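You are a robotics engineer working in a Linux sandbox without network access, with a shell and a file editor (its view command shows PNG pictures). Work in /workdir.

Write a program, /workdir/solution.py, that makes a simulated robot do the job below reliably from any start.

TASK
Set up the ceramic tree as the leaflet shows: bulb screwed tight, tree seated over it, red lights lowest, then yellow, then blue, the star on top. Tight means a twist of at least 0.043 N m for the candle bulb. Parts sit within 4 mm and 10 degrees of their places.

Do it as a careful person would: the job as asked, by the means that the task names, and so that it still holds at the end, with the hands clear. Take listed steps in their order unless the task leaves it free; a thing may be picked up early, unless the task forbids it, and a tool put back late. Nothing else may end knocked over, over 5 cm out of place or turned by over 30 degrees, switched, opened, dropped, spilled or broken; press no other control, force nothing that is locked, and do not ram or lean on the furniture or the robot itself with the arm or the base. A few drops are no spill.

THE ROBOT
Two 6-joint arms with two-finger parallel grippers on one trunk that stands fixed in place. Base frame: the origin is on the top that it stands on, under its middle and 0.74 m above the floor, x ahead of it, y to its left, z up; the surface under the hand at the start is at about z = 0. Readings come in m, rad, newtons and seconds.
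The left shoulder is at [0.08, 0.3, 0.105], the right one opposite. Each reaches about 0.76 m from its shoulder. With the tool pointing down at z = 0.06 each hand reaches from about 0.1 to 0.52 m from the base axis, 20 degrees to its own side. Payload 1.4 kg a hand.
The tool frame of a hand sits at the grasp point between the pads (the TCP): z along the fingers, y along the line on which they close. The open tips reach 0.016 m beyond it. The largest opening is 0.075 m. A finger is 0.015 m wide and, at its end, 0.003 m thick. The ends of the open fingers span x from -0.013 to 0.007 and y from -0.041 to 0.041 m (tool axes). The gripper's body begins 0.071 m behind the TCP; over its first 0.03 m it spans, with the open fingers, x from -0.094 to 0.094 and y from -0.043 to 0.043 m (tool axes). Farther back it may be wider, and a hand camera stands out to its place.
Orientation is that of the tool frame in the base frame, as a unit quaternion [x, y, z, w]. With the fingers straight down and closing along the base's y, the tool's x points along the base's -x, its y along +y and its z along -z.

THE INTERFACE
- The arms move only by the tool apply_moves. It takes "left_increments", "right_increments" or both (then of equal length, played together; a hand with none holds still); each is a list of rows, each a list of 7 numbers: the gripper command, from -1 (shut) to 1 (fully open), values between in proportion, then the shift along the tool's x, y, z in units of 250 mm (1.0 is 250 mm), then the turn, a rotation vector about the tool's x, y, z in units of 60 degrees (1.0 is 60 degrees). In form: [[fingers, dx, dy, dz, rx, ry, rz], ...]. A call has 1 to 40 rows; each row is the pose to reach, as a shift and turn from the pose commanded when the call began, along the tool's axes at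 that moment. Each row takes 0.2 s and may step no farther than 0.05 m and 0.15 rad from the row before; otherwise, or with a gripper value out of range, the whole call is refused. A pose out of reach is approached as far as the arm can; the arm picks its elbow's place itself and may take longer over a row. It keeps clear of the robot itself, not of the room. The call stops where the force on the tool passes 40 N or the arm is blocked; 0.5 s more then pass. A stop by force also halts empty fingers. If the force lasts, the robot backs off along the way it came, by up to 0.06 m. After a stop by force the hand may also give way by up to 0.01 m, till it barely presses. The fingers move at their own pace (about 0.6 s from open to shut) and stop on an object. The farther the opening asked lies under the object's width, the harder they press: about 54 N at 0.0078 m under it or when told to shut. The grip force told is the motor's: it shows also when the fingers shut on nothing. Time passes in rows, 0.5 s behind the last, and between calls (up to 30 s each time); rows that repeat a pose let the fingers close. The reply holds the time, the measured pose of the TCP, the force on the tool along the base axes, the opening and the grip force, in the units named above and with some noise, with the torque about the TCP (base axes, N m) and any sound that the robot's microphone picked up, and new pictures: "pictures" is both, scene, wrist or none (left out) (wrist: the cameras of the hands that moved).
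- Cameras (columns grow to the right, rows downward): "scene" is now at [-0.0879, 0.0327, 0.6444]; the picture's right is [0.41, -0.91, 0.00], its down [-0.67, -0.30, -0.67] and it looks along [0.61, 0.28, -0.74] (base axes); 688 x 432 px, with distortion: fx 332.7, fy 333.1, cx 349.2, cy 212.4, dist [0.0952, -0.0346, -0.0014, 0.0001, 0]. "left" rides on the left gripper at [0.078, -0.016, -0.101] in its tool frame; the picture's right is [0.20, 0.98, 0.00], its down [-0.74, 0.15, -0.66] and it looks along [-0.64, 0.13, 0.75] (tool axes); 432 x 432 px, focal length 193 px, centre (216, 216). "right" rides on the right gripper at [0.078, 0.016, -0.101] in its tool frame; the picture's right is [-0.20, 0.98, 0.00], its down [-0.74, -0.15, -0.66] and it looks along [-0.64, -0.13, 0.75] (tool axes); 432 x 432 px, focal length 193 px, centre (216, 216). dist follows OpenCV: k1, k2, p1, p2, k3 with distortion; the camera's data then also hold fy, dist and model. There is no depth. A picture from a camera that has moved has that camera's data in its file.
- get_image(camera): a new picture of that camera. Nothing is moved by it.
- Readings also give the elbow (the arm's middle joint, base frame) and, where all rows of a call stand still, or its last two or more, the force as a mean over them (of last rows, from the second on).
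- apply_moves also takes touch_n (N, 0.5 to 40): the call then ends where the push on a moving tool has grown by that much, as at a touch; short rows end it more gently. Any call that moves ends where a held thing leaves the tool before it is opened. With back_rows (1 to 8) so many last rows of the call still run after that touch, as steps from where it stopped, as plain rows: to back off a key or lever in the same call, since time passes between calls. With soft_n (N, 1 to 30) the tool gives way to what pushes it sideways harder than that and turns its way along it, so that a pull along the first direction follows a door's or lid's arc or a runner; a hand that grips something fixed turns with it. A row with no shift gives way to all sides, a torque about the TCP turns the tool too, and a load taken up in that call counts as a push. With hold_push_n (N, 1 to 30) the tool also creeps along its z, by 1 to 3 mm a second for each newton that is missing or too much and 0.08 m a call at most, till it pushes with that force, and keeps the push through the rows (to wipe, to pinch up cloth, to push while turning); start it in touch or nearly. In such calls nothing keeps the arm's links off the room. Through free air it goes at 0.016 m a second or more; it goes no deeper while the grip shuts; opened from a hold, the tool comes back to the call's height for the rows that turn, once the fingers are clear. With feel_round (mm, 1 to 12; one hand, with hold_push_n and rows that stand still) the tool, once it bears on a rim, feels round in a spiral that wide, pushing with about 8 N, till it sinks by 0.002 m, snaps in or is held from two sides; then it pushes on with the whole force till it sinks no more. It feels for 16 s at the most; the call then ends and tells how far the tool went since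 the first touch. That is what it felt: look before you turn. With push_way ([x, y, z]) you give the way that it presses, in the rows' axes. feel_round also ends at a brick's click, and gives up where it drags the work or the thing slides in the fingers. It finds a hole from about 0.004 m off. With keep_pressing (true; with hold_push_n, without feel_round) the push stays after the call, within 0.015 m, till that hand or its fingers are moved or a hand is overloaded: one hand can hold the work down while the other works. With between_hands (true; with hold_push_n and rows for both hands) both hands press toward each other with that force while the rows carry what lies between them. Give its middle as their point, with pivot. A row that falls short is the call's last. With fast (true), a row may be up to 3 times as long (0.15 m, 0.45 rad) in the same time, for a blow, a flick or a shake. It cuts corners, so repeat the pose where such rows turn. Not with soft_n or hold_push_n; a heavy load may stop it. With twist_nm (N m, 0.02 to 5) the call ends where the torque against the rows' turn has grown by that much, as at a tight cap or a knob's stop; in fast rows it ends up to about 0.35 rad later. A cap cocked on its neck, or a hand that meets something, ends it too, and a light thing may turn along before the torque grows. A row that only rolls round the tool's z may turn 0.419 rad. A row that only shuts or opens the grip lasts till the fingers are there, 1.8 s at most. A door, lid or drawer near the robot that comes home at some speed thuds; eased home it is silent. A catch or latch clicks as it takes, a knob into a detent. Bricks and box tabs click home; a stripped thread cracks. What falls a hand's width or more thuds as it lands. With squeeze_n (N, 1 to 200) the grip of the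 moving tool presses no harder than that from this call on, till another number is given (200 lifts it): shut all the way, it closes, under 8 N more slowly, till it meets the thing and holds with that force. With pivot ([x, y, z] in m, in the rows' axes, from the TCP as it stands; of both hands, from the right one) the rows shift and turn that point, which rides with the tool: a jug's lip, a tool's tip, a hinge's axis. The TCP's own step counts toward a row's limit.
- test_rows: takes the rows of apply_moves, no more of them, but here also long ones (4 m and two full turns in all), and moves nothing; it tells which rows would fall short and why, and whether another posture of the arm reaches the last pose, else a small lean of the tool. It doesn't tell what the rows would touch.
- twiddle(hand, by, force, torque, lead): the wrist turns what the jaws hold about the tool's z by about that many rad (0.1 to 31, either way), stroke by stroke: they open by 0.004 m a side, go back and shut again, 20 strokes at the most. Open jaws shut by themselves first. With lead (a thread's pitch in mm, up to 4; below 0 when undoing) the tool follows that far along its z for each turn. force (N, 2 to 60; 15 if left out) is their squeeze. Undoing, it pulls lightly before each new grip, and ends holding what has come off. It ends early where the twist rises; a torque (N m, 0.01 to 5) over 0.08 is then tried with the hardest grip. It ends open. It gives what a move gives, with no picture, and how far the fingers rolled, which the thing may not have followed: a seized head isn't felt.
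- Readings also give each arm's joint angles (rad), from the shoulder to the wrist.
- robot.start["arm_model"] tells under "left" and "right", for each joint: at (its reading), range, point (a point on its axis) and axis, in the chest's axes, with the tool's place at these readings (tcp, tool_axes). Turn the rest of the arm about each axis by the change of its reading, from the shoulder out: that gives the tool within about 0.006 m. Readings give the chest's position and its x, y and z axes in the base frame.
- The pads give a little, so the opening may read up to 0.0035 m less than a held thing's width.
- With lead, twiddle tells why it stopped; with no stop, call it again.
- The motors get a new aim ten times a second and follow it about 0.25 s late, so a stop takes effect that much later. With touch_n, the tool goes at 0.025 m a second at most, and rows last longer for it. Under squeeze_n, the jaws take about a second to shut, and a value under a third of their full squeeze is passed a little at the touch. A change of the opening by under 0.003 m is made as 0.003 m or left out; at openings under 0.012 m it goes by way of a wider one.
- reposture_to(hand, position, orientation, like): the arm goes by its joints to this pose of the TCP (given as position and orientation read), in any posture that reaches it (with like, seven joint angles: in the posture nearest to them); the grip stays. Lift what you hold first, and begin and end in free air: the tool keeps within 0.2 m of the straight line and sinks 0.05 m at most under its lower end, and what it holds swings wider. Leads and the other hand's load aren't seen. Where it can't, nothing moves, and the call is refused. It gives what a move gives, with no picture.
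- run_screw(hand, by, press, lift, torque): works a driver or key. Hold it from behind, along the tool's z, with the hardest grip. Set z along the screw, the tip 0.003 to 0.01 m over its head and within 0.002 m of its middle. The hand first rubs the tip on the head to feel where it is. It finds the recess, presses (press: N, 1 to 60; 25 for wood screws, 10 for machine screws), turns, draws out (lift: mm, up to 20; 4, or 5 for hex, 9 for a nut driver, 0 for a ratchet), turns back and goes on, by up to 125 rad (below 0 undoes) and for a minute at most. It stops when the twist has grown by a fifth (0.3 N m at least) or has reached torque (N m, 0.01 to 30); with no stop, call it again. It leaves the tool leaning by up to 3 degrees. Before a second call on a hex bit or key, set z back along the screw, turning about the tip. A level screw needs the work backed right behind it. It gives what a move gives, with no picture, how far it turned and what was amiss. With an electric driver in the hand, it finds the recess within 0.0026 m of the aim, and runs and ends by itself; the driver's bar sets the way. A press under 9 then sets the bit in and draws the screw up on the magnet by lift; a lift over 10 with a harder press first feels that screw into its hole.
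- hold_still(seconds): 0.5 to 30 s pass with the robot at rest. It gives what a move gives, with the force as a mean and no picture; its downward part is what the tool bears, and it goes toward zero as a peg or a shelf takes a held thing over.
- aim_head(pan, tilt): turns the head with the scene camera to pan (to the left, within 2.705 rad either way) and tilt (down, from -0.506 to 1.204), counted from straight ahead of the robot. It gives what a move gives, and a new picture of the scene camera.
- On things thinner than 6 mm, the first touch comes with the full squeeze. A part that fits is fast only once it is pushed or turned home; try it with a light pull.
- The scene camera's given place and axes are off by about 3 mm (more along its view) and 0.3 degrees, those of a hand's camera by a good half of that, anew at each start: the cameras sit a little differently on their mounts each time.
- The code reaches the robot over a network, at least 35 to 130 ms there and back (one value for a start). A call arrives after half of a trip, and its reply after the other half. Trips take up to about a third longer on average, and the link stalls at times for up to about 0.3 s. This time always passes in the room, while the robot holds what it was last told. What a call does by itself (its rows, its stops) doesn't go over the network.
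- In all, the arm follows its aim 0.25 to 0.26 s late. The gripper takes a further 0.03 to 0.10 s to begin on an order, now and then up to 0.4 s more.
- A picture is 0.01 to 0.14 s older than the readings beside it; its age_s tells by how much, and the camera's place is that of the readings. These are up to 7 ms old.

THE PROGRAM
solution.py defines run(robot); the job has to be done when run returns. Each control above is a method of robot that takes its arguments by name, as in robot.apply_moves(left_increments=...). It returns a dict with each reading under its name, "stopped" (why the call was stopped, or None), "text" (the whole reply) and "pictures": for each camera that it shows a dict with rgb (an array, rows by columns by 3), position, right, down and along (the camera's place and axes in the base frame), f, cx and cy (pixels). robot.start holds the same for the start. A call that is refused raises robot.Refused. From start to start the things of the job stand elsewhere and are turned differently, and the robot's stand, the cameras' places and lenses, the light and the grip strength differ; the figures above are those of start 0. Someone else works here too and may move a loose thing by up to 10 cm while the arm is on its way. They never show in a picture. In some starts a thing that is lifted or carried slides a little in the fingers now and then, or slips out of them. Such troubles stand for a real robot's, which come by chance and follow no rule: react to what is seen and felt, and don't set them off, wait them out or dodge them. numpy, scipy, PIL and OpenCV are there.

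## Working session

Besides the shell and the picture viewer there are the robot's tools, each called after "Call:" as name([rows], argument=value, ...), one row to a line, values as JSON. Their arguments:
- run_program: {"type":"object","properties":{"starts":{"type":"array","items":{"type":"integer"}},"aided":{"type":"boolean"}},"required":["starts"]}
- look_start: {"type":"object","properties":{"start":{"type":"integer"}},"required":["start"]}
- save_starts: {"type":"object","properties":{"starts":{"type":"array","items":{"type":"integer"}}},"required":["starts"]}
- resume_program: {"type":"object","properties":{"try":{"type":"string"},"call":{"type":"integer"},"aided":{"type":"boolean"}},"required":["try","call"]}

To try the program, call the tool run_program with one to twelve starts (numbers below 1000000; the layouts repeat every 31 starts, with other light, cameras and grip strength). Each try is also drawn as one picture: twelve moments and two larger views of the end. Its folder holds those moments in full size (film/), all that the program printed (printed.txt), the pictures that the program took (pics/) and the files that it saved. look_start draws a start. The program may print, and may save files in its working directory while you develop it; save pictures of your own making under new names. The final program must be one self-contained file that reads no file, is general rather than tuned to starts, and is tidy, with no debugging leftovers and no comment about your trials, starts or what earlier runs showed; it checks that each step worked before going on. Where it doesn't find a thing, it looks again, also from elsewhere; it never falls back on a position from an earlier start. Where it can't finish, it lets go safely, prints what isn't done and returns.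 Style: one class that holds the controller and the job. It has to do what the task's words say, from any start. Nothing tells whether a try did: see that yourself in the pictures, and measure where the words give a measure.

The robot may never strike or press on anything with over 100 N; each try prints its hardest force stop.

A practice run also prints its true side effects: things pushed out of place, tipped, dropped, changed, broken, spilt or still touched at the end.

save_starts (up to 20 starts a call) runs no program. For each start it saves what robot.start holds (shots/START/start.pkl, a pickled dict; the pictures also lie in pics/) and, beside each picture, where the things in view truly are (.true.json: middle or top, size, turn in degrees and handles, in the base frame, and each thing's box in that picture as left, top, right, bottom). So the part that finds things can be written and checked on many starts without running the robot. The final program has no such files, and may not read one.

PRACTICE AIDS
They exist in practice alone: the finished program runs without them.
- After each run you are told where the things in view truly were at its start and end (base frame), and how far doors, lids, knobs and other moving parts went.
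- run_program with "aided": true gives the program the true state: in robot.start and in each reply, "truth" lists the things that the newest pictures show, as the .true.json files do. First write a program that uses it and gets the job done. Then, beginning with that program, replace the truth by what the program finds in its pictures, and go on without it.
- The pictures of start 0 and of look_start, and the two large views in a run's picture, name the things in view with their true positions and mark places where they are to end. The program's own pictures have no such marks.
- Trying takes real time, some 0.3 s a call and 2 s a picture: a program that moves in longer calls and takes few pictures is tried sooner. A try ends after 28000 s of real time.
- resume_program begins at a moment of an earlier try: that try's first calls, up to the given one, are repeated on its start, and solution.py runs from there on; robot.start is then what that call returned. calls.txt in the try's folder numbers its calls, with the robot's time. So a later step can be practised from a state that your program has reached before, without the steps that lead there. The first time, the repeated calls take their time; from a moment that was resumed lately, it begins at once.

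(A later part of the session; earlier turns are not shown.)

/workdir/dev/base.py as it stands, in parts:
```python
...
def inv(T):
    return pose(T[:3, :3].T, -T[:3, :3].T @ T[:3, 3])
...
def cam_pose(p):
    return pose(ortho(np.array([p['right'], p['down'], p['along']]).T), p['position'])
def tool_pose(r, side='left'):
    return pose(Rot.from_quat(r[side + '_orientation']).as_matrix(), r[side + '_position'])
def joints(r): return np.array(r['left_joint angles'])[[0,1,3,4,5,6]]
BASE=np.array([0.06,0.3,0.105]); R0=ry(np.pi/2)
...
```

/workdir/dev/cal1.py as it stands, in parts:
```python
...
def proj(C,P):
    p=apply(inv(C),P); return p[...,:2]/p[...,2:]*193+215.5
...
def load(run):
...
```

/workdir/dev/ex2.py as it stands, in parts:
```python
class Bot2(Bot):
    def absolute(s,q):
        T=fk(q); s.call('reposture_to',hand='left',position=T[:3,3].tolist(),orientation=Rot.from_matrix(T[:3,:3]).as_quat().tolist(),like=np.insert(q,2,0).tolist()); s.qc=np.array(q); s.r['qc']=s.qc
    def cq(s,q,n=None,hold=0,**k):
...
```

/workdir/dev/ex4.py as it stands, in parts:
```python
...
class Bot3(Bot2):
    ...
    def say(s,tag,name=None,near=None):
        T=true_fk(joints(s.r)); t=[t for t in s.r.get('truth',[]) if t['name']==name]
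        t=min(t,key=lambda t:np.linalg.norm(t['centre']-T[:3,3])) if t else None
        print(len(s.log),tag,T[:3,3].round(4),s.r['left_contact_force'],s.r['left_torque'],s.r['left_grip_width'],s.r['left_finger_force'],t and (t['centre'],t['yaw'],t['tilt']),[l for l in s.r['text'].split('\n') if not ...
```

Call:
resume_program(try="009_start8", call=138, aided=true)

```text
start 8: the program ran to its end; ended at 486 s after 56 calls; force stops 0; side effects: none; picture: runs/010_start8/film.png
truly, at the start (base frame, m): tree foot middle [0.563, -0.011, 0.027], turned -172.0 degrees; glazed tree middle [0.762, 0.0, 0.094], turned -173.0 degrees; peg light middle [0.419, 0.097, 0.022], turned -180.0 degrees; peg light middle [0.379, 0.056, 0.022], turned -180.0 degrees; peg light middle [0.339, 0.016, 0.022], turned -180.0 degrees; peg light middle [0.299, 0.096, 0.022], turned -180.0 degrees; peg light middle [0.419, 0.017, 0.022], turned -180.0 degrees; peg light middle [0.379, 0.096, 0.022], turned -180.0 degrees; peg light middle [0.339, 0.056, 0.022], turned -180.0 degrees; peg light middle [0.299, 0.016, 0.022], turned -180.0 degrees; peg light middle [0.419, 0.057, 0.022], turned -180.0 degrees; peg light middle [0.379, 0.016, 0.022], turned -180.0 degrees; peg light middle [0.339, 0.096, 0.022], turned -180.0 degrees; peg light middle [0.299, 0.056, 0.022], turned -180.0 degrees; tree star middle [0.254, 0.021, 0.035], turned -180.0 degrees; candle bulb middle [0.254, 0.086, 0.029], turned -180.0 degrees
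truly, at the end (base frame, m): tree foot middle [0.518, 0.161, 0.027], turned 153.0 degrees; glazed tree middle [0.518, 0.162, 0.122], turned 155.0 degrees; peg light middle [0.419, 0.097, 0.022], turned -180.0 degrees; peg light middle [0.379, 0.057, 0.022], turned -180.0 degrees; peg light middle [0.339, 0.016, 0.022], turned -180.0 degrees; peg light middle [0.299, 0.096, 0.022], turned -180.0 degrees; peg light middle [0.419, 0.017, 0.022], turned -180.0 degrees; peg light middle [0.379, 0.097, 0.022], turned -180.0 degrees; peg light middle [0.339, 0.056, 0.022], turned -180.0 degrees; peg light middle [0.299, 0.016, 0.022], turned -180.0 degrees; peg light middle [0.419, 0.057, 0.022], turned -180.0 degrees; peg light middle [0.379, 0.017, 0.022], turned -180.0 degrees; peg light middle [0.339, 0.096, 0.022], turned -180.0 degrees; peg light middle [0.299, 0.056, 0.022], turned -180.0 degrees; tree star middle [0.254, 0.021, 0.035], turned -180.0 degrees; tree leaflet middle [0.516, -0.256, 0.133], turned 174.0 degrees
21 at [0.5183 0.1593 0.2024] [1.4, -0.4, -0.3] [0.07, 0.05, -0.01] 0.0444 0.1 ([0.519, 0.159, 0.122], -169.0, 0) []
22 grip [0.5181 0.1587 0.2023] [2.0, -1.0, -0.1] [0.03, 0.15, 0.02] 0.0234 57.5 ([0.518, 0.159, 0.122], -169.0, 0) []
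23 turn 0 [0.5188 0.1614 0.2022] [-2.6, -1.0, -1.1] [-0.13, -0.07, 0.21] 0.0231 58.0 ([0.516, 0.162, 0.122], 176.0, 0) []
{'name': 'tree foot', 'centre': [0.516, 0.162, 0.027], 'size': [0.136, 0.136, 0.054], 'yaw': 178.0, 'tilt': 0, 'foot_top_z': [0.0, 0.054]}
24 turn -35 [0.5191 0.1629 0.2014] [-0.9, -0.2, 0.8] [0.13, -0.02, 0.19] 0.0231 57.8 ([0.517, 0.166, 0.122], 154.0, 0) []
{'name': 'tree foot', 'centre': [0.517, 0.166, 0.027], 'size': [0.136, 0.136, 0.054], 'yaw': 156.0, 'tilt': 0, 'foot_top_z': [0.0, 0.054]}
25 turn -70 [0.5208 0.1634 0.2016] [-2.4, 0.6, 0.1] [0.01, 0.03, 0.04] 0.0234 57.8 ([0.52, 0.169, 0.122], 134.0, 0) []
{'name': 'tree foot', 'centre': [0.52, 0.169, 0.027], 'size': [0.136, 0.136, 0.054], 'yaw': 136.0, 'tilt': 0, 'foot_top_z': [0.0, 0.054]}
27 open [0.5208 0.1636 0.2014] [0.7, 0.0, -0.2] [0.0, 0.0, -0.05] 0.0444 0.0 ([0.52, 0.169, 0.122], 134.0, 0) []
48 at [0.5207 0.1713 0.2031] [2.0, 0.1, 0.3] [0.01, 0.05, 0.01] 0.0444 0.0 ([0.52, 0.169, 0.122], 134.0, 0) []
49 grip [0.5201 0.1705 0.2031] [-2.3, -0.9, 0.2] [-0.09, -0.14, 0.0] 0.0234 58.2 ([0.52, 0.169, 0.122], 134.0, 0) []
50 turn -56 [0.5182 0.1675 0.2027] [0.6, 1.4, -0.5] [-0.03, -0.14, -0.27] 0.0234 58.0 ([0.519, 0.167, 0.122], 143.0, 0) []
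{'name': 'tree foot', 'centre': [0.519, 0.167, 0.027], 'size': [0.136, 0.136, 0.054], 'yaw': 141.0, 'tilt': 0, 'foot_top_z': [0.0, 0.054]}
51 turn -43 [0.5176 0.166  0.2034] [0.4, 1.2, -0.1] [0.05, -0.13, -0.32] 0.0234 58.6 ([0.519, 0.166, 0.122], 145.0, 0) []
{'name': 'tree foot', 'centre': [0.518, 0.166, 0.027], 'size': [0.136, 0.136, 0.054], 'yaw': 143.0, 'tilt': 0, 'foot_top_z': [0.0, 0.054]}
52 turn -30 [0.5174 0.1634 0.2034] [2.9, 0.3, 1.0] [0.12, -0.05, -0.35] 0.0234 57.6 ([0.518, 0.162, 0.122], 155.0, 0) []
{'name': 'tree foot', 'centre': [0.518, 0.161, 0.027], 'size': [0.136, 0.136, 0.054], 'yaw': 153.0, 'tilt': 0, 'foot_top_z': [0.0, 0.054]}
54 open [0.517  0.1625 0.2035] [0.9, -0.9, -1.0] [0.0, -0.01, -0.04] 0.0451 0.0 ([0.518, 0.162, 0.122], 155.0, 0) []
```

```bash
cd /workdir; cat > /tmp/a.py <<'E'
import sys; sys.path.insert(0,'dev')
from cal1 import *
ims=[]
for i in range(0,16):
    s=pickle.load(open(f'shots/{i}/start.pkl','rb')); p=s['pictures']['left']
    X=inv(tool_pose(s))@cam_pose(p)
    im=cv2.resize(p['rgb'][165:225,140:290,::-1],None,fx=2.8,fy=2.8,interpolation=cv2.INTER_CUBIC)
    for uv in proj(X,np.array([[0,0.0375,0.01],[0,-0.0375,0.01]])):
        cv2.circle(im,tuple(((uv+0.5-[140,165])*2.8).astype(int).tolist()),1,(0,255,0),-1)
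    ims.append(im)
cv2.imwrite('my/m.jpg',np.vstack([np.hstack(ims[k:k+4]) for k in range(0,16,4)]))
E
python3 /tmp/a.py
```

```text
(no output)
```

View /workdir/my/m.jpg

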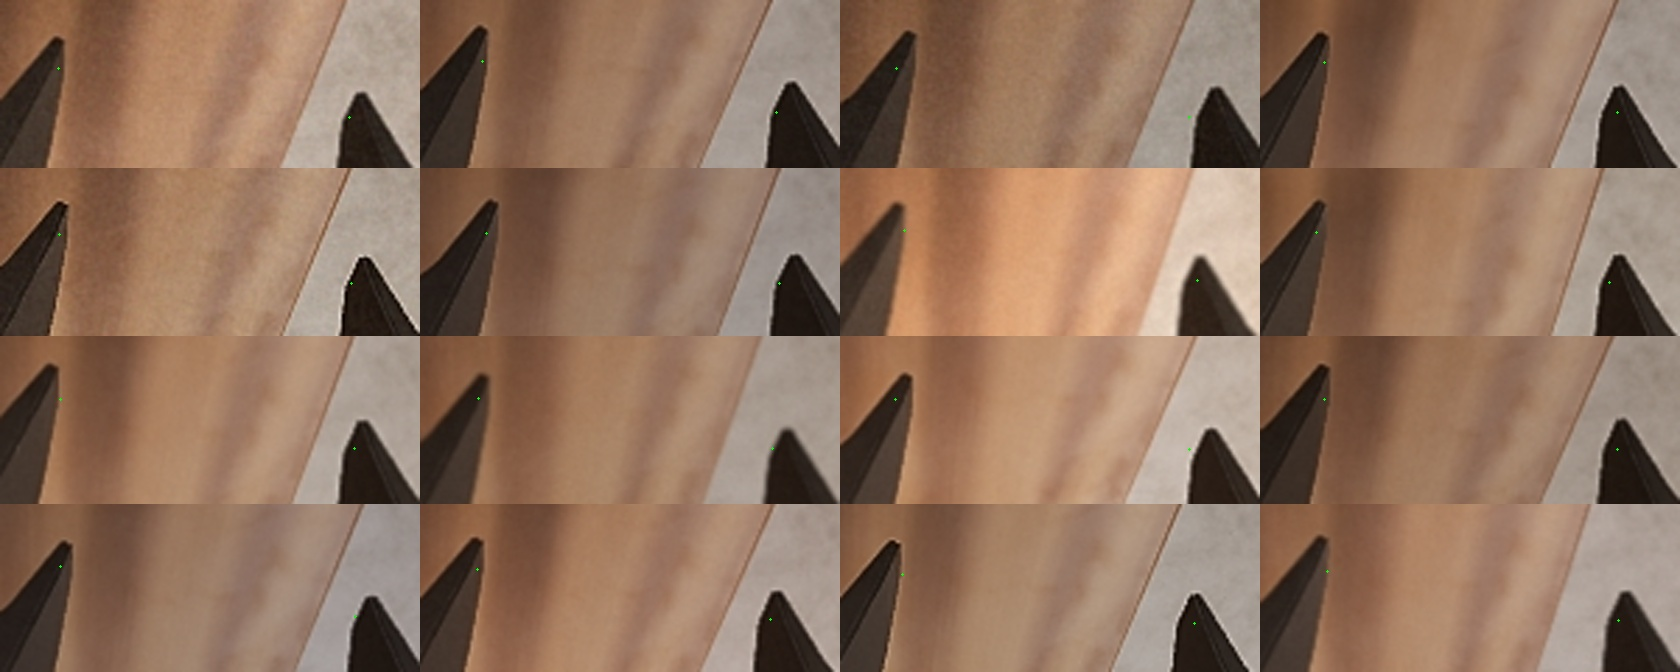

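```bash
cd /workdir; cat > /tmp/a.py <<'E'
import sys; sys.path.insert(0,'dev')
from cal1 import *
L=pickle.load(open('runs/004_start8/log.pkl','rb')); a=L[5][2]
L=pickle.load(open('runs/007_start8/log.pkl','rb')); b=L[7][2]
ims=[]
for r in (a,b):
    print(r['left_grip_width'])
    im=r['pictures']['left']['rgb'][170:400,60:400,::-1]; im=(255*(im/255)**0.55).astype(np.uint8)
    im=cv2.resize(im,None,fx=3,fy=3,interpolation=cv2.INTER_CUBIC)
    for u in range(60,400,20):
        cv2.putText(im,str(u),((u-60)*3-8,10),0,0.35,(0,0,255),1)
        for v in range(180,400,20):
            cv2.circle(im,((u-60)*3+1,(v-170)*3+1),1,(0,0,255),-1); cv2.putText(im,str(v),(0,(v-170)*3+4),0,0.35,(0,0,255),1)
    ims.append(im)
cv2.imwrite('my/m.jpg',np.vstack(ims))
E
python3 /tmp/a.py
```

```text
0.0749
0.0115
```

View /workdir/my/m.jpg

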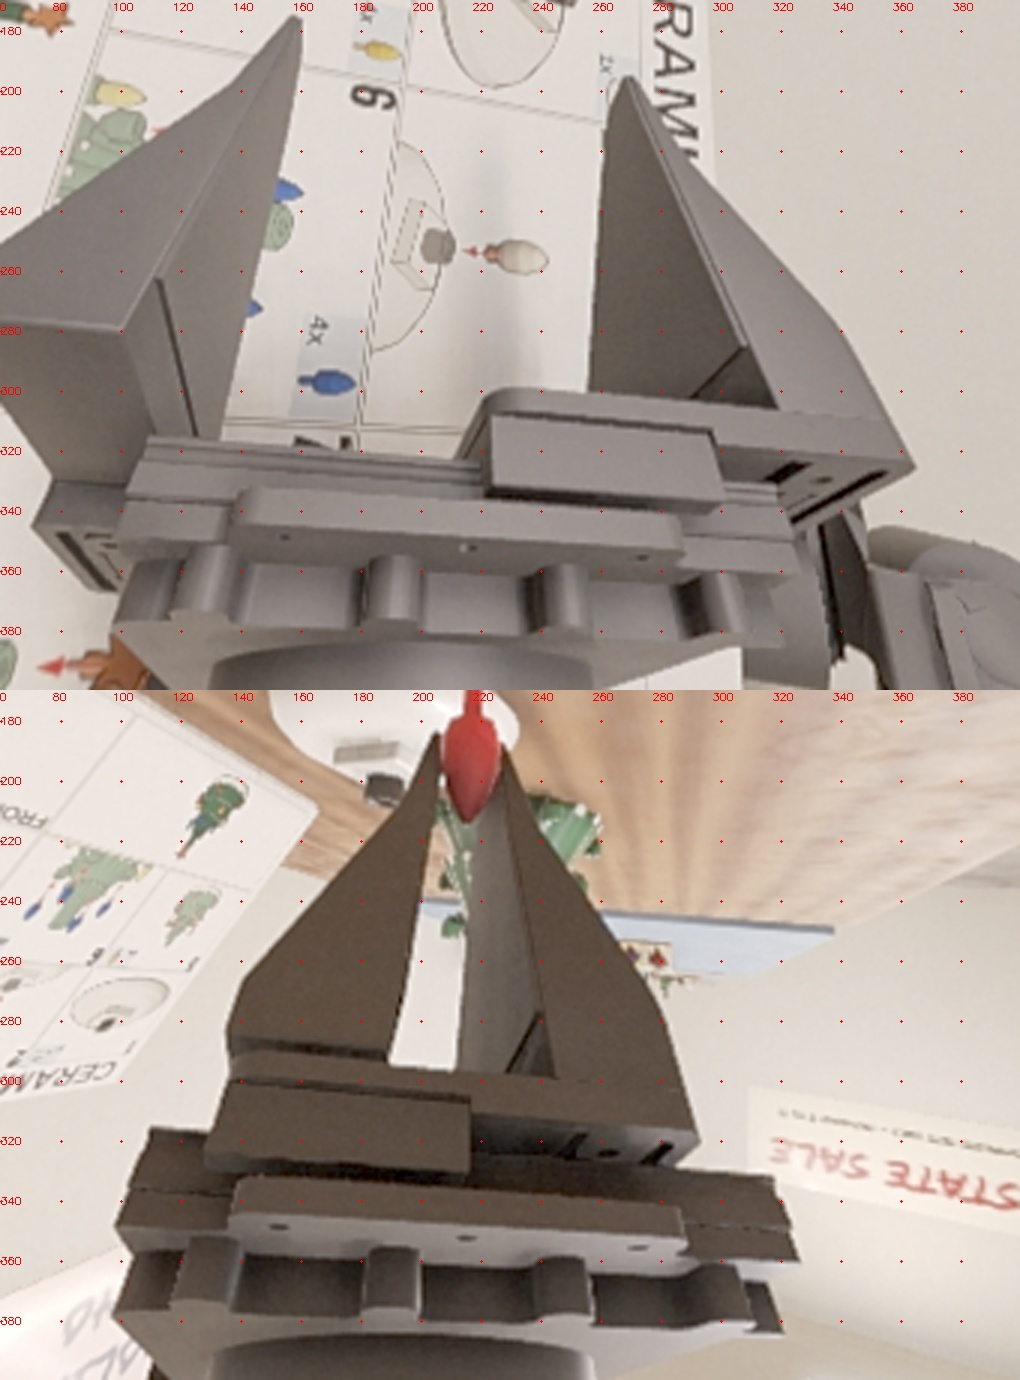

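```bash
cd /workdir; mkdir -p src; cat > src/a_geom.py <<'E'
"""Sets up the ceramic tree: bulb, tree, red, yellow and blue lights, star.

The left arm does all the work. The things are found by fitting meshes to the edges in the
pictures; a Kalman filter turns these fits into the places of the things and into the errors of
the arm's own readings. Lengths are in metres, except for the shapes, which are in millimetres.
"""
import itertools
import math
from types import SimpleNamespace

import cv2
import numpy as np
from scipy.spatial.transform import Rotation

MM = 0.001
DEG = math.pi / 180
UP = np.array([0.0, 0.0, 1.0])


# ---------------------------------------------------------------- poses

def unit(v):
    return np.asarray(v, float) / np.linalg.norm(v)


def rot(v):
    return cv2.Rodrigues(np.array(v, float).reshape(3, 1))[0]


def rotvec(R):
    return Rotation.from_matrix(R).as_rotvec()


def rx(a):
    c, s = math.cos(a), math.sin(a)
    return np.array([[1, 0, 0], [0, c, -s], [0, s, c]])


def ry(a):
    c, s = math.cos(a), math.sin(a)
    return np.array([[c, 0, s], [0, 1, 0], [-s, 0, c]])


def rz(a):
    c, s = math.cos(a), math.sin(a)
    return np.array([[c, -s, 0], [s, c, 0], [0, 0, 1]])


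def pose(R=np.eye(3), p=(0, 0, 0)):
    T = np.eye(4)
    T[:3, :3], T[:3, 3] = R, p
    return T


def inv(T):
    return pose(T[:3, :3].T, -T[:3, :3].T @ T[:3, 3])


def apply(T, points):
    return np.asarray(points, float) @ T[:3, :3].T + T[:3, 3]


def shifted(T, shift):
    return pose(T[:3, :3], T[:3, 3] + shift)


def twist(v):
    """The pose given by a shift v[:3] and a turn v[3:]."""
    return pose(rot(v[3:]), v[:3])


def between(A, B):
    """The shift and turn, in the axes of A, that lead from A to B."""
    D = inv(A) @ B
    return np.r_[D[:3, 3], rotvec(D[:3, :3])]


def wrap(a, period=2 * math.pi):
    return (a + period / 2) % period - period / 2


def heading(a):
    return np.array([math.cos(a), math.sin(a), 0.0])


def bearing(v):
    return math.atan2(v[1], v[0])


def yaw_of(T):
    return bearing(T[:3, 0])


def tilt_of(T):
    return math.acos(np.clip(T[2, 2], -1, 1))


def level_distance(a, b):
    return math.hypot(a[0] - b[0], a[1] - b[1])


def spread(*sigmas):
    """Covariance of a pose from three shifts in mm and three turns in degrees."""
    return np.diag((np.array(sigmas) * np.repeat([MM, DEG], 3)) ** 2)


# ---------------------------------------------------------------- the left arm

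ARM_BASE = np.array([0.06, 0.3, 0.105])
LINKS = np.array([[0.02, 0, 0], [0, 0, 0.264], [0.245, 0, 0.06], [0.074, 0, 0]])
WRIST_TO_TCP = np.array([0.044, 0, 0.1663])
LEVEL_TOOL = ry(math.pi / 2)
JOINT_RANGE = np.array([[-2.583, 3.019], [-1.536, 2.059], [0.3, 3.054],
                        [-1.536, 1.536], [0.035, 3.107], [-2.059, 2.059]])


def aim(point, azimuth, pitch):
    """Tool pose with level jaws that points along the azimuth and down by the pitch."""
    return pose(rz(azimuth) @ ry(pitch) @ LEVEL_TOOL, point)


def link_frames(q):
    """Frames of the six links, each at its joint, and of the tool."""
    frames = [pose(rz(-q[0]), ARM_BASE)]
    turns = ry(q[1]), ry(q[2] - math.pi / 2), ry(q[3]), rz(q[4] - math.pi / 2)
    for R, link in zip(turns, LINKS):
        frames.append(frames[-1] @ pose(R, link))
    frames.append(frames[-1] @ pose(rx(-q[5]) @ LEVEL_TOOL))
    return frames + [frames[-1] @ pose(p=WRIST_TO_TCP)]


def forward(q):
    return link_frames(q)[-1]


def solve(T, margin=0.0):
    """Joint angles for a tool pose; None if it is out of reach or within margin of a limit."""
    wrist = T[:3, 3] - T[:3, :3] @ WRIST_TO_TCP - ARM_BASE
    yaw = bearing(wrist)
    R = rz(-yaw) @ T[:3, :3]
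    side = math.asin(min(1, max(-1, R[1, 2])))
    pitch = math.atan2(-R[2, 2], R[0, 2])
    roll = rz(-side) @ ry(-pitch) @ R @ LEVEL_TOOL.T
    out = math.hypot(*wrist[:2]) - LINKS[0, 0] - LINKS[3, 0] * math.cos(pitch)
    high = wrist[2] + LINKS[3, 0] * math.sin(pitch)
    upper, fore = LINKS[1, 2], math.hypot(LINKS[2, 0], LINKS[2, 2])
    cosine = (out ** 2 + high ** 2 - upper ** 2 - fore ** 2) / (2 * upper * fore)
    if abs(cosine) >= 1:
        return None
    bend = math.acos(cosine)
    shoulder = math.atan2(out, high) - math.atan2(fore * math.sin(bend), upper + fore * cosine)
    elbow = bend + math.atan2(LINKS[2, 2], LINKS[2, 0])
    q = np.array([-yaw, shoulder, elbow, pitch - shoulder - elbow + math.pi / 2,
                  side + math.pi / 2, -math.atan2(roll[2, 1], roll[1, 1])])
    return q if joint_room(q) >= margin else None


def joint_room(q):
    return min((q - JOINT_RANGE[:, 0]).min(), (JOINT_RANGE[:, 1] - q).min())


E
cat > src/b_mesh.py <<'E'
# ---------------------------------------------------------------- shapes

OTHER, GREEN, WHITE, DARK, RED, YELLOW, BLUE, ORANGE, WOOD, BRASS = range(10)


def loft(rings, colour, creases=False):
    """Mesh through rings of points that run anticlockwise, from the bottom up."""
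    rings = np.asarray(rings, float)
    n, m = rings.shape[:2]
    a = np.arange((n - 1) * m).reshape(n - 1, m)
    b = np.roll(a, -1, 1)
    lower, upper = a, a + a.size
    faces = np.vstack([np.dstack([a, b, b + m]), np.dstack([a, b + m, a + m])]).reshape(-1, 3)
    edges = np.vstack([np.dstack([a, a + m, upper, np.roll(lower, 1, 1)]),
                       np.dstack([a[1:], b[1:], lower[1:], upper[:-1]])]).reshape(-1, 4)
    points = rings.reshape(-1, 3) * MM
    corner = points[faces]
    normal = np.cross(corner[:, 1] - corner[:, 0], corner[:, 2] - corner[:, 0])
    normal /= np.linalg.norm(normal, axis=1, keepdims=True) + 1e-30
    sharp = (normal[edges[:, 2]] * normal[edges[:, 3]]).sum(1) < 0.5
    return SimpleNamespace(points=points, faces=faces, edges=edges, crease=sharp & creases,
                           colour=np.tile(np.broadcast_to(colour, a.shape).ravel(), 2))


def lathe(profile, colour, sides=16):
    """Mesh of revolution from (radius, height) pairs."""
    a = np.arange(sides) * 2 * math.pi / sides
    grow = 2 / (1 + math.cos(math.pi / sides))
    return loft([np.c_[max(r, 0.01) * grow * np.c_[np.cos(a), np.sin(a)], np.full(sides, z)]
                 for r, z in profile], np.reshape(colour, (-1, 1)))


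def box_ring(x0, x1, y0, y1, z):
    return [[x0, y0, z], [x1, y0, z], [x1, y1, z], [x0, y1, z]]


def block(x0, x1, y0, y1, z0, z1, colour, creases=False):
    x, y = (x0 + x1) / 2, (y0 + y1) / 2
    middle, side = (x, x + 0.01, y, y + 0.01), (x0, x1, y0, y1)
    return loft([box_ring(*middle, z0), box_ring(*side, z0), box_ring(*side, z1),
                 box_ring(*middle, z1)], colour, creases)


def placed(mesh, T):
    return SimpleNamespace(**{**vars(mesh), 'points': apply(T, mesh.points)})


def joined(meshes):
    first_point = np.cumsum([0] + [len(m.points) for m in meshes])
    first_face = np.cumsum([0] + [len(m.faces) for m in meshes])
    return SimpleNamespace(
        points=np.vstack([m.points for m in meshes]),
        faces=np.vstack([m.faces + p for m, p in zip(meshes, first_point)]),
        edges=np.vstack([m.edges + [p, p, f, f]
                         for m, p, f in zip(meshes, first_point, first_face)]),
        crease=np.concatenate([m.crease for m in meshes]),
        colour=np.concatenate([m.colour for m in meshes]))


E
cat > src/d_vision.py <<'E'
# ---------------------------------------------------------------- pictures

def step(x, width):
    return 0.5 + 0.5 * np.tanh(x / width)


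def make_view(picture):
    """A picture without distortion, and how well each pixel suits each colour."""
    rgb, f = np.asarray(picture['rgb'], np.float32), picture['f']
    centre = np.array([picture['cx'], picture['cy']]) - 0.5
    if picture.get('dist') is not None:
        lens = np.array([[f, 0, centre[0]], [0, picture['fy'], centre[1]], [0, 0, 1]])
        pinhole = np.array([[f, 0, centre[0]], [0, f, centre[1]], [0, 0, 1]])
        maps = cv2.initUndistortRectifyMap(lens, np.array(picture['dist'], float), None, pinhole,
                                           rgb.shape[1::-1], cv2.CV_32FC1)
        rgb = np.maximum(cv2.remap(rgb, *maps, cv2.INTER_CUBIC), 0)
    log = np.log(rgb + 8)
    reddish, bluish, light = log[..., 0] - log[..., 1], log[..., 2] - log[..., 1], log.mean(2)
    suits = np.zeros(rgb.shape[:2] + (10,), np.float32)
    suits[..., GREEN] = step(-0.02 - reddish, 0.12) * step(0.02 - bluish, 0.08)
    suits[..., WHITE] = step(log[..., 2] - 4.5, 0.5) * step(0.24 - reddish, 0.12) \
        * step(reddish + 0.18, 0.15) * step(bluish + 0.36, 0.12)
    suits[..., DARK] = step(4.4 - light, 0.5) * step(0.36 - reddish, 0.12) \
        * step(reddish + 0.1, 0.1)
    suits[..., RED] = step(reddish + 0.5 * bluish - 0.52, 0.18)
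    suits[..., YELLOW] = step(-0.65 - bluish, 0.3) * step(0.4 - reddish, 0.12)
    suits[..., BLUE] = step(bluish - 0.5 * reddish - 0.25, 0.25) * step(bluish, 0.1)
    suits[..., ORANGE] = step(-0.62 - bluish, 0.25) * step(reddish - 0.4, 0.12)
    suits[..., WOOD] = step(0.13 - reddish - 0.42 * bluish, 0.08) * step(-0.2 - bluish, 0.06) \
        * step(reddish - 0.08, 0.06)
    suits[..., BRASS] = step(-0.6 - bluish, 0.25) * step(0.6 - reddish, 0.12)
    axes = np.array([picture['right'], picture['down'], picture['along']]).T
    return SimpleNamespace(rgb=rgb, suits=suits, f=f, centre=centre,
                           told=pose(Rotation.from_matrix(axes).as_matrix(), picture['position']))


def project(view, points):
    return points[..., :2] / np.maximum(points[..., 2:], 1e-4) * view.f + view.centre


def sample(image, uv):
    uv = uv.astype(np.float32)
    return cv2.remap(image, uv[..., 0], uv[..., 1], cv2.INTER_CUBIC,
                     borderMode=cv2.BORDER_REPLICATE)


def facing(points, faces):
    a, b, c = points[faces[:, 0]], points[faces[:, 1]], points[faces[:, 2]]
    normal = np.cross(b - a, c - a)
    return normal, (normal * a).sum(1)


def render(view, mesh):
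    """Depth and colour of each pixel for a mesh given in the camera's frame."""
    height, width = view.rgb.shape[:2]
    normal, offset = facing(mesh.points, mesh.faces)
    drawn = np.flatnonzero((offset < -1e-14) & (mesh.points[mesh.faces, 2].max(1) > 0.01))
    corner = mesh.points[mesh.faces[drawn]]
    rows = project(view, corner)[..., 1]
    behind = corner[..., 2].min(1) < 1e-3
    top = np.where(behind, 0, np.ceil(rows.min(1)).clip(0, height)).astype(int)
    bottom = np.where(behind, height, np.ceil(rows.max(1)).clip(0, height)).astype(int)
    face, row = runs(top, bottom)
    y = (row - view.centre[1]) / view.f
    wall = np.cross(np.roll(corner, -1, 1), corner)[face]
    slope = np.where(np.abs(wall[..., 0]) < 1e-15, 1e-15, wall[..., 0])
    cut = -(wall[..., 1] * y[:, None] + wall[..., 2]) / slope * view.f + view.centre[0]
    left = np.ceil(np.where(slope > 0, cut, 0).max(1).clip(0, width)).astype(int)
    right = np.ceil(np.where(slope < 0, cut, width).min(1).clip(0, width)).astype(int)
    span, column = runs(left, right)
    face = drawn[face[span]]
    x = (column - view.centre[0]) / view.f
    depth = offset[face] / (normal[face, 0] * x + normal[face, 1] * y[span] + normal[face, 2])
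    nearest = np.full(height * width, 16 * 10 ** 6)
    np.minimum.at(nearest, row[span] * width + column,
                  (depth.clip(0, 9) * 1e5).astype(int) * 16 + mesh.colour[face])
    nearest = nearest.reshape(height, width)
    return (nearest // 16 * 1e-5).astype(np.float32), nearest % 16


def runs(first, last):
    """For ranges first[i]..last[i]: the index i and the value of each of their members."""
    count = np.maximum(last - first, 0)
    index = np.repeat(np.arange(len(count)), count)
    return index, np.arange(count.sum()) - (np.cumsum(count) - count - first)[index]


def outline(view, mesh, T, cover):
    """Points on the visible edges of a mesh at pose T, with the colours on both sides.

    cover holds the depth of whatever else stands in the picture.
    """
    mesh = placed(mesh, T)
    depth, colour = render(view, mesh)
    front = facing(mesh.points, mesh.faces)[1] < 0
    a, b, one, two = mesh.edges.T
    drawn = (front[one] != front[two]) | (front[one] & (mesh.crease
                                                        | (mesh.colour[one] != mesh.colour[two])))
    edge = np.flatnonzero(drawn)
    start, way = mesh.points[a[edge]], mesh.points[b[edge]] - mesh.points[a[edge]]
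    middle = start + way / 2
    length = np.linalg.norm(np.cross(way, middle), axis=1) / (middle ** 2).sum(1) * view.f
    total = np.r_[0, np.cumsum(length)]
    along = np.arange(0.5, total[-1], 1.5)
    index = np.searchsorted(total, along) - 1
    part = (along - total[index]) / length[index]
    points = start[index] + way[index] * part[:, None]
    uv = project(view, points)
    tangent = project(view, points + way[index] * 1e-3) - uv
    normal = tangent[:, ::-1] * [1, -1] / (np.linalg.norm(tangent, axis=1, keepdims=True) + 1e-12)
    size = np.array(depth.shape[::-1])

    def at(image, offset):
        column, row = np.rint(uv + offset * normal).clip(0, size - 1).astype(int).T
        return image[row, column]

    before, after = at(colour, -1.2), at(colour, 1.2)
    seen = ((uv > 3) & (uv < size - 4)).all(1) & (points[:, 2] > 0.02)
    seen &= np.maximum(at(depth, -1.2), at(depth, 1.2)) > points[:, 2] - 0.001
    seen &= (before != after) | mesh.crease[edge[index]]
    if cover is not None:
        seen &= at(cover, 0) > points[:, 2]
    return SimpleNamespace(points=apply(inv(T), points[seen]), uv=uv[seen], normal=normal[seen],
                           before=before[seen], after=after[seen],
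                           edge=edge[index][seen], part=part[seen])


def find_edges(view, line, reach):
    """For each outline point: the edge in the picture along its normal, and the trust in it."""
    offsets = np.arange(-2 * reach - 5, 2 * reach + 6) / 2
    uv = line.uv[:, None] + offsets[:, None] * line.normal[:, None]
    rgb = sample(view.rgb, uv)
    contrast = np.linalg.norm(rgb[:, 5:-3] - rgb[:, 3:-5], axis=2)
    size = np.array(view.rgb.shape[1::-1])
    column, row = np.moveaxis(np.rint(uv).clip(0, size - 1).astype(int), 2, 0)
    suits = view.suits[row, column, line.before[:, None]] \
        - view.suits[row, column, line.after[:, None]]
    change = np.maximum(suits[:, :-8], suits[:, 2:-6]) - np.minimum(suits[:, 8:], suits[:, 6:-2])
    change = np.where((line.before == line.after)[:, None], 0.35, change.clip(0, 0.5)) * 2
    inner, offsets = contrast[:, 1:-1], offsets[5:-5]
    peak = (inner >= contrast[:, :-2]) & (inner > contrast[:, 2:])
    trust = peak * change[:, 1:-1] * np.minimum(inner / 12, 1)
    best = np.argmax(trust * np.sqrt(inner) * np.exp(-0.5 * (offsets / reach) ** 2), 1)
    each = np.arange(len(best))
    left, middle, right = (contrast[each, best + i] for i in range(3))
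    fine = (0.25 * (right - left) / np.maximum(2 * middle - left - right, 1e-6)).clip(-0.3, 0.3)
    return line.uv + (offsets[best] + fine)[:, None] * line.normal, trust[each, best]


def edge_slopes(view, T, points, normal):
    """How far outline points move along their normals with a shift and turn of the thing."""
    seen = apply(T, points)
    pull = np.c_[normal, -(normal * seen[:, :2]).sum(1) / seen[:, 2]] * view.f / seen[:, 2:]
    pull = pull @ T[:3, :3]
    return np.c_[pull, np.cross(points, pull)]


def fit(view, mesh, expected, doubt, cover=None, start=None, reaches=(6, 3, 2)):
    """Fits a mesh to the picture's edges, from its expected pose in the camera's frame.

    Gives the pose, its covariance, the number of outline points and the share of them that was
    found; None if the mesh is out of sight.
    """
    prior = np.linalg.inv(doubt)
    T = expected if start is None else start
    for reach in reaches:
        line = outline(view, mesh, T, cover)
        if len(line.uv) < 15:
            return None
        found, trust = find_edges(view, line, reach)
        for scale in np.geomspace(reach, max(reach / 5, 0.5), 5):
            miss = ((found - project(view, apply(T, line.points))) * line.normal).sum(1)
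            weight = trust / (1 + (miss / scale) ** 2) / max(1, len(miss) / 150) / 0.5 ** 2
            slopes = edge_slopes(view, T, line.points, line.normal)
            information = slopes.T @ (slopes * weight[:, None]) + prior
            pull = slopes.T @ (weight * miss) + prior @ between(T, expected)
            T = T @ twist(np.linalg.solve(information, pull))
    share = np.mean(np.minimum(2 * trust, 1) * np.exp(-0.5 * (miss / 0.8) ** 2))
    return SimpleNamespace(pose=T, doubt=np.linalg.inv(information), count=len(miss), share=share)


E
cat > dev/shape.py <<'E'
import sys,pickle,json,os
for f in ('a_geom','b_mesh','d_vision'): exec(open(f'/workdir/src/{f}.py').read())
np.set_printoptions(precision=2,suppress=True,linewidth=170)
def tree_mesh(P):
    ms=[]
    for k in range(4):
        R,z,Rt,ph,amp,w,h,lift=P['tier%d'%k]
        fr=np.array([-0.5,-w/200,0,w/200]); a=((np.arange(16)[:,None]+fr)*22.5+ph).ravel()*DEG
        dip=np.tile(1-np.cos(fr*np.pi),16)
        H=44 if k<3 else P['neck'][1]-z
        ring=lambda r,zz:np.c_[(r*(1-amp/100*dip))[:,None]*np.c_[np.cos(a),np.sin(a)],zz+0*a]
        col=np.full((3,64),GREEN); col[1]=np.tile([GREEN,WHITE,WHITE,GREEN],16)
        ms.append(loft([ring(R*0.5,z+3),ring(R,z+lift*dip),ring(R-P['in'][k],z+h+lift*dip),ring(Rt,z+H)],col))
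    r,z,top=P['neck']
    ms.append(lathe([(r,z-2),(r,top-0.7),(r-0.7,top),(0,top)],GREEN,24))
    r,h,rb,hb=P['cup']; cup=lathe([(0,-hb),(rb,-hb),(r,-h),(r,-0.7),(r-0.7,0),(0,0)],GREEN)
    for k in range(3):
        R,z,ph=P['cup%d'%k]
        for j in range(4): ms.append(placed(cup,pose(p=(heading((ph+90*j)*DEG)*R+UP*z)*MM)))
    return joined(ms)
TREE={'tier0':[68,0,47,0,7,38,6,3],'tier1':[54.5,42,33.5,0,7,38,6,3],'tier2':[41,84,20,0,7,38,6,3],'tier3':[27,126,11,0,7,38,5,3],'in':[2,2,2,2],'neck':[11,156,187],'cup':[7.7,11,3,16],'cup0':[75,24,45],'cup1':[61.5,66,0],'cup2':[48,108,45]}
def finger_mesh(P,w):
    ms=[]
    for s in (1,-1):
        rings=[]
        for z,x0,x1,t in np.reshape(P['f'],(-1,4)):
            y=sorted([s*(w*500+P['gap'][0]),s*(w*500+P['gap'][0]+t)]); rings.append(box_ring(x0,x1,*y,z))
        c=np.mean(rings[-1],0); rings.append(c+(np.array(rings[-1])-c)*0.01)
        ms.append(loft(rings,DARK))
    return joined(ms)
FING={'f':[-50,-22,10,25, -8,-10,3,7, 10,-4,0,3],'gap':[0]}
def hand_cover(view,X,w,P=FING):
    m=joined([finger_mesh(P,w),block(-90,8,w*500,w*500+28,-80,-48,DARK),block(-90,8,-w*500-28,-w*500,-80,-48,DARK),block(-90,-15,-55,55,-170,-62,DARK)])
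    d=render(view,placed(m,inv(X)))[0]
    return cv2.erode(d,np.ones((9,9)))
def draw(view,mesh,T,cover,sc=3,box=None,reach=2):
    l=outline(view,mesh,T,cover); f,t=find_edges(view,l,reach)
    if box is None:
        lo=np.maximum(l.uv.min(0).astype(int)-10,0); hi=l.uv.max(0).astype(int)+10
    else: lo,hi=np.array(box[:2]),np.array(box[2:])
    im=cv2.resize((255*(view.rgb[lo[1]:hi[1],lo[0]:hi[0],::-1].clip(0,255)/255)**0.8).astype(np.uint8),None,fx=sc,fy=sc,interpolation=cv2.INTER_CUBIC)
    ok=(t>0.3)&(np.linalg.norm(f-l.uv,axis=1)<0.8)
    for p,o in zip(l.uv,ok):
        x,y=((p-lo+0.5)*sc-0.5).astype(int)
        if x>=0 and y>=0: im[y:y+2,x:x+2]=(255,255,0) if o else (255,0,255)
    return im
def mont(ims,cols,size=None,out='/workdir/my/m.jpg'):
    if size: ims=[cv2.resize(i,None,fx=size/max(i.shape),fy=size/max(i.shape),interpolation=cv2.INTER_AREA) for i in ims]
    h=max(i.shape[0] for i in ims); w=max(i.shape[1] for i in ims); rows=-(-len(ims)//cols)
    g=np.zeros((rows*h,cols*w,3),np.uint8)
    for k,i in enumerate(ims): g[k//cols*h:k//cols*h+i.shape[0],k%cols*w:k%cols*w+i.shape[1]]=i
    cv2.imwrite(out,g,[cv2.IMWRITE_JPEG_QUALITY,92])
def adjust(P,build,obs,reaches,sig=3.0,fixed=(),ret=False):
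    """obs: dicts with view,T,T0,doubt,cover,arg; fits shape numbers and poses together"""
    keys=[(k,i) for k in P for i in range(len(P[k])) if k not in fixed and (k,i) not in fixed]
    P={k:[float(x) for x in v] for k,v in P.items()}
    for reach in reaches:
        cache={}
        def get(arg):
            if arg not in cache:
                m=build(P,*arg); D=[]
                for k,i in keys:
                    P[k][i]+=0.01; D.append((build(P,*arg).points-m.points)/0.01); P[k][i]-=0.01
                cache[arg]=m,np.array(D).reshape(len(keys),-1,3) if keys else np.zeros((0,len(m.points),3))
            return cache[arg]
        H=np.eye(len(keys))/sig**2; g=np.zeros(len(keys)); back=[]; sh=[]; allm=[]
        for o in obs:
            m,D=get(o.get('arg',())); v=o['view']; T=o['T']
            l=outline(v,m,T,o['cover'])
            if len(l.uv)<15: continue
            f,t=find_edges(v,l,reach); miss=((f-l.uv)*l.normal).sum(1)
            w=t/(1+(miss/max(reach/3,0.5))**2)
            A=edge_slopes(v,T,l.points,l.normal); e=m.edges[l.edge]
            B=np.einsum('kni,ni->nk',D[:,e[:,0]]*(1-l.part)[:,None]+D[:,e[:,1]]*l.part[:,None],A[:,:3])
            pr=np.linalg.inv(o['doubt']); AA=np.linalg.inv(A.T@(A*w[:,None])+pr); AB=A.T@(B*w[:,None]); Ag=A.T@(w*miss)+pr@between(T,o['T0'])
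            H+=B.T@(B*w[:,None])-AB.T@AA@AB; g+=B.T@(w*miss)-AB.T@AA@Ag; back.append((o,AA,AB,Ag))
            o['share']=np.mean(np.minimum(2*t,1)*np.exp(-0.5*(miss/0.8)**2)); sh.append(o['share']); allm.append(miss[t>0.3])
        d=np.linalg.solve(H,g) if keys else g
        for (k,i),x in zip(keys,d): P[k][i]+=x
        for o,AA,AB,Ag in back: o['T']=o['T']@twist(AA@(Ag-AB@d))
    print('share %.3f min %.2f med miss %.3f'%(np.mean(sh),np.min(sh),np.median(np.abs(np.concatenate(allm)))))
    return {k:[round(float(x),2) for x in v] for k,v in P.items()}
def tool_pose(r): return pose(Rotation.from_quat(r['left_orientation']).as_matrix(), r['left_position'])
def joints(r): return np.array(r['left_joint angles'])[[0,1,3,4,5,6]]
def log(run): return pickle.load(open(f'/workdir/runs/{run}/log.pkl','rb'))
XB=np.array([10.0,1.9,-6.2,19.7,-8.9,1.1])/1000; XO=np.array([-3.8,0.2,8.4,33.8,-23.5,-7.4])/1000; XM=np.array([-2.5,1.9,0.5,-1.0,2.9,7.3])/1000
def true8(r,view): q=joints(r); return twist(XB)@forward(q+XO)@twist(XM)@inv(forward(q))@view.told
E
cat > /tmp/a.py <<'E'
exec(open('dev/shape.py').read())
from scipy.optimize import least_squares
r=log('004_start8')[5][2]; v=make_view(r['pictures']['left']); X=inv(forward(joints(r)))@v.told
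for n,ob in dict(tip=[(1,74.9,269.5,195.5),(-1,74.9,158,175.5),(1,11.5,227,187),(-1,11.5,205,184)],pad=[(1,74.9,308,285),(-1,74.9,113,262),(1,11.5,239.5,277)],sh=[(1,74.9,338,279),(1,11.5,280,272),(-1,11.5,141,266)],kink=[(1,74.9,282,219),(-1,74.9,137,200),(1,11.5,240,217),(-1,11.5,187,213)],base=[(1,74.9,364,325),(1,11.5,293,320)],rail=[(1,0,317,332),(-1,0,109,316)]).items():
    s=least_squares(lambda p:np.concatenate([project(v,apply(inv(X),np.array([p[0],sg*(w/2+p[1]),p[2]])*MM))-[a,b] for sg,w,a,b in ob]),np.zeros(3)); print(n,s.x,s.fun)
for sg,a,b in [(1,262,209),(1,256,299),(-1,158,200),(-1,133,316)]:
    d=X[:3,:3]@np.r_[(np.array([a,b])-v.centre)/v.f,1]; print((X[:3,3]+d*(sg*0.0375-X[1,3])/d[1])*1000)
E
python3 /tmp/a.py
```

```text
tip [ 7.98  1.85 13.03] [ 0.06 -0.34 -0.23 -0.09 -0.38  0.58  0.03 -0.24]
pad [  9.1    3.72 -56.51] [ 0.04 -0.45 -0.33  0.5  -0.29 -0.22]
sh [  2.48  26.85 -49.19] [-0.41  3.52 -0.43  3.72  0.75 -6.42]
kink [-2.06 11.22 -4.  ] [ 0.01  4.39 -0.87  0.49 -2.2  -0.55  0.05 -4.52]
base [  6.02  25.08 -70.7 ] [-0.04  0.52  0.04 -0.5 ]
rail [ 13.59  33.73 -77.28] [ 0.   -0.02 -0.    0.01]
[-3.54 37.5  10.73]
[-40.82  37.5  -40.05]
[ -7.13 -37.5    6.26]
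[-43.57 -37.5  -55.64]
```

```bash
cd /workdir; ls; ls src dev runs my; wc -l src/* dev/*
```

```text
dev
my
pics
runs
shots
solution.py
src
start0
dev:
base.py
cal1.py
cal2.py
cal3.py
ex1.py
ex2.py
ex2r.py
ex3r.py
ex4.py
ex4r.py
ex5r.py
ex6r.py
ex7r.py
kin.py
lm.py
mont.py
sect.py
shape.py

my:
V.pkl
grid0.jpg
grid1.jpg
grid2.jpg
grid3.jpg
grid4.jpg
m.jpg
m1.jpg

runs:
003_start8
004_start8
005_start8
006_start11
006_start8
007_start8
008_start8
009_start8
010_start8

src:
a_geom.py
b_mesh.py
d_vision.py
  161 src/a_geom.py
   59 src/b_mesh.py
  181 src/d_vision.py
   95 dev/base.py
   48 dev/cal1.py
   34 dev/cal2.py
   18 dev/cal3.py
   13 dev/ex1.py
   17 dev/ex2.py
   15 dev/ex2r.py
   29 dev/ex3r.py
   20 dev/ex4.py
   29 dev/ex4r.py
   37 dev/ex5r.py
   33 dev/ex6r.py
   27 dev/ex7r.py
   54 dev/kin.py
   17 dev/lm.py
   15 dev/mont.py
   17 dev/sect.py
   87 dev/shape.py
 1006 total
```

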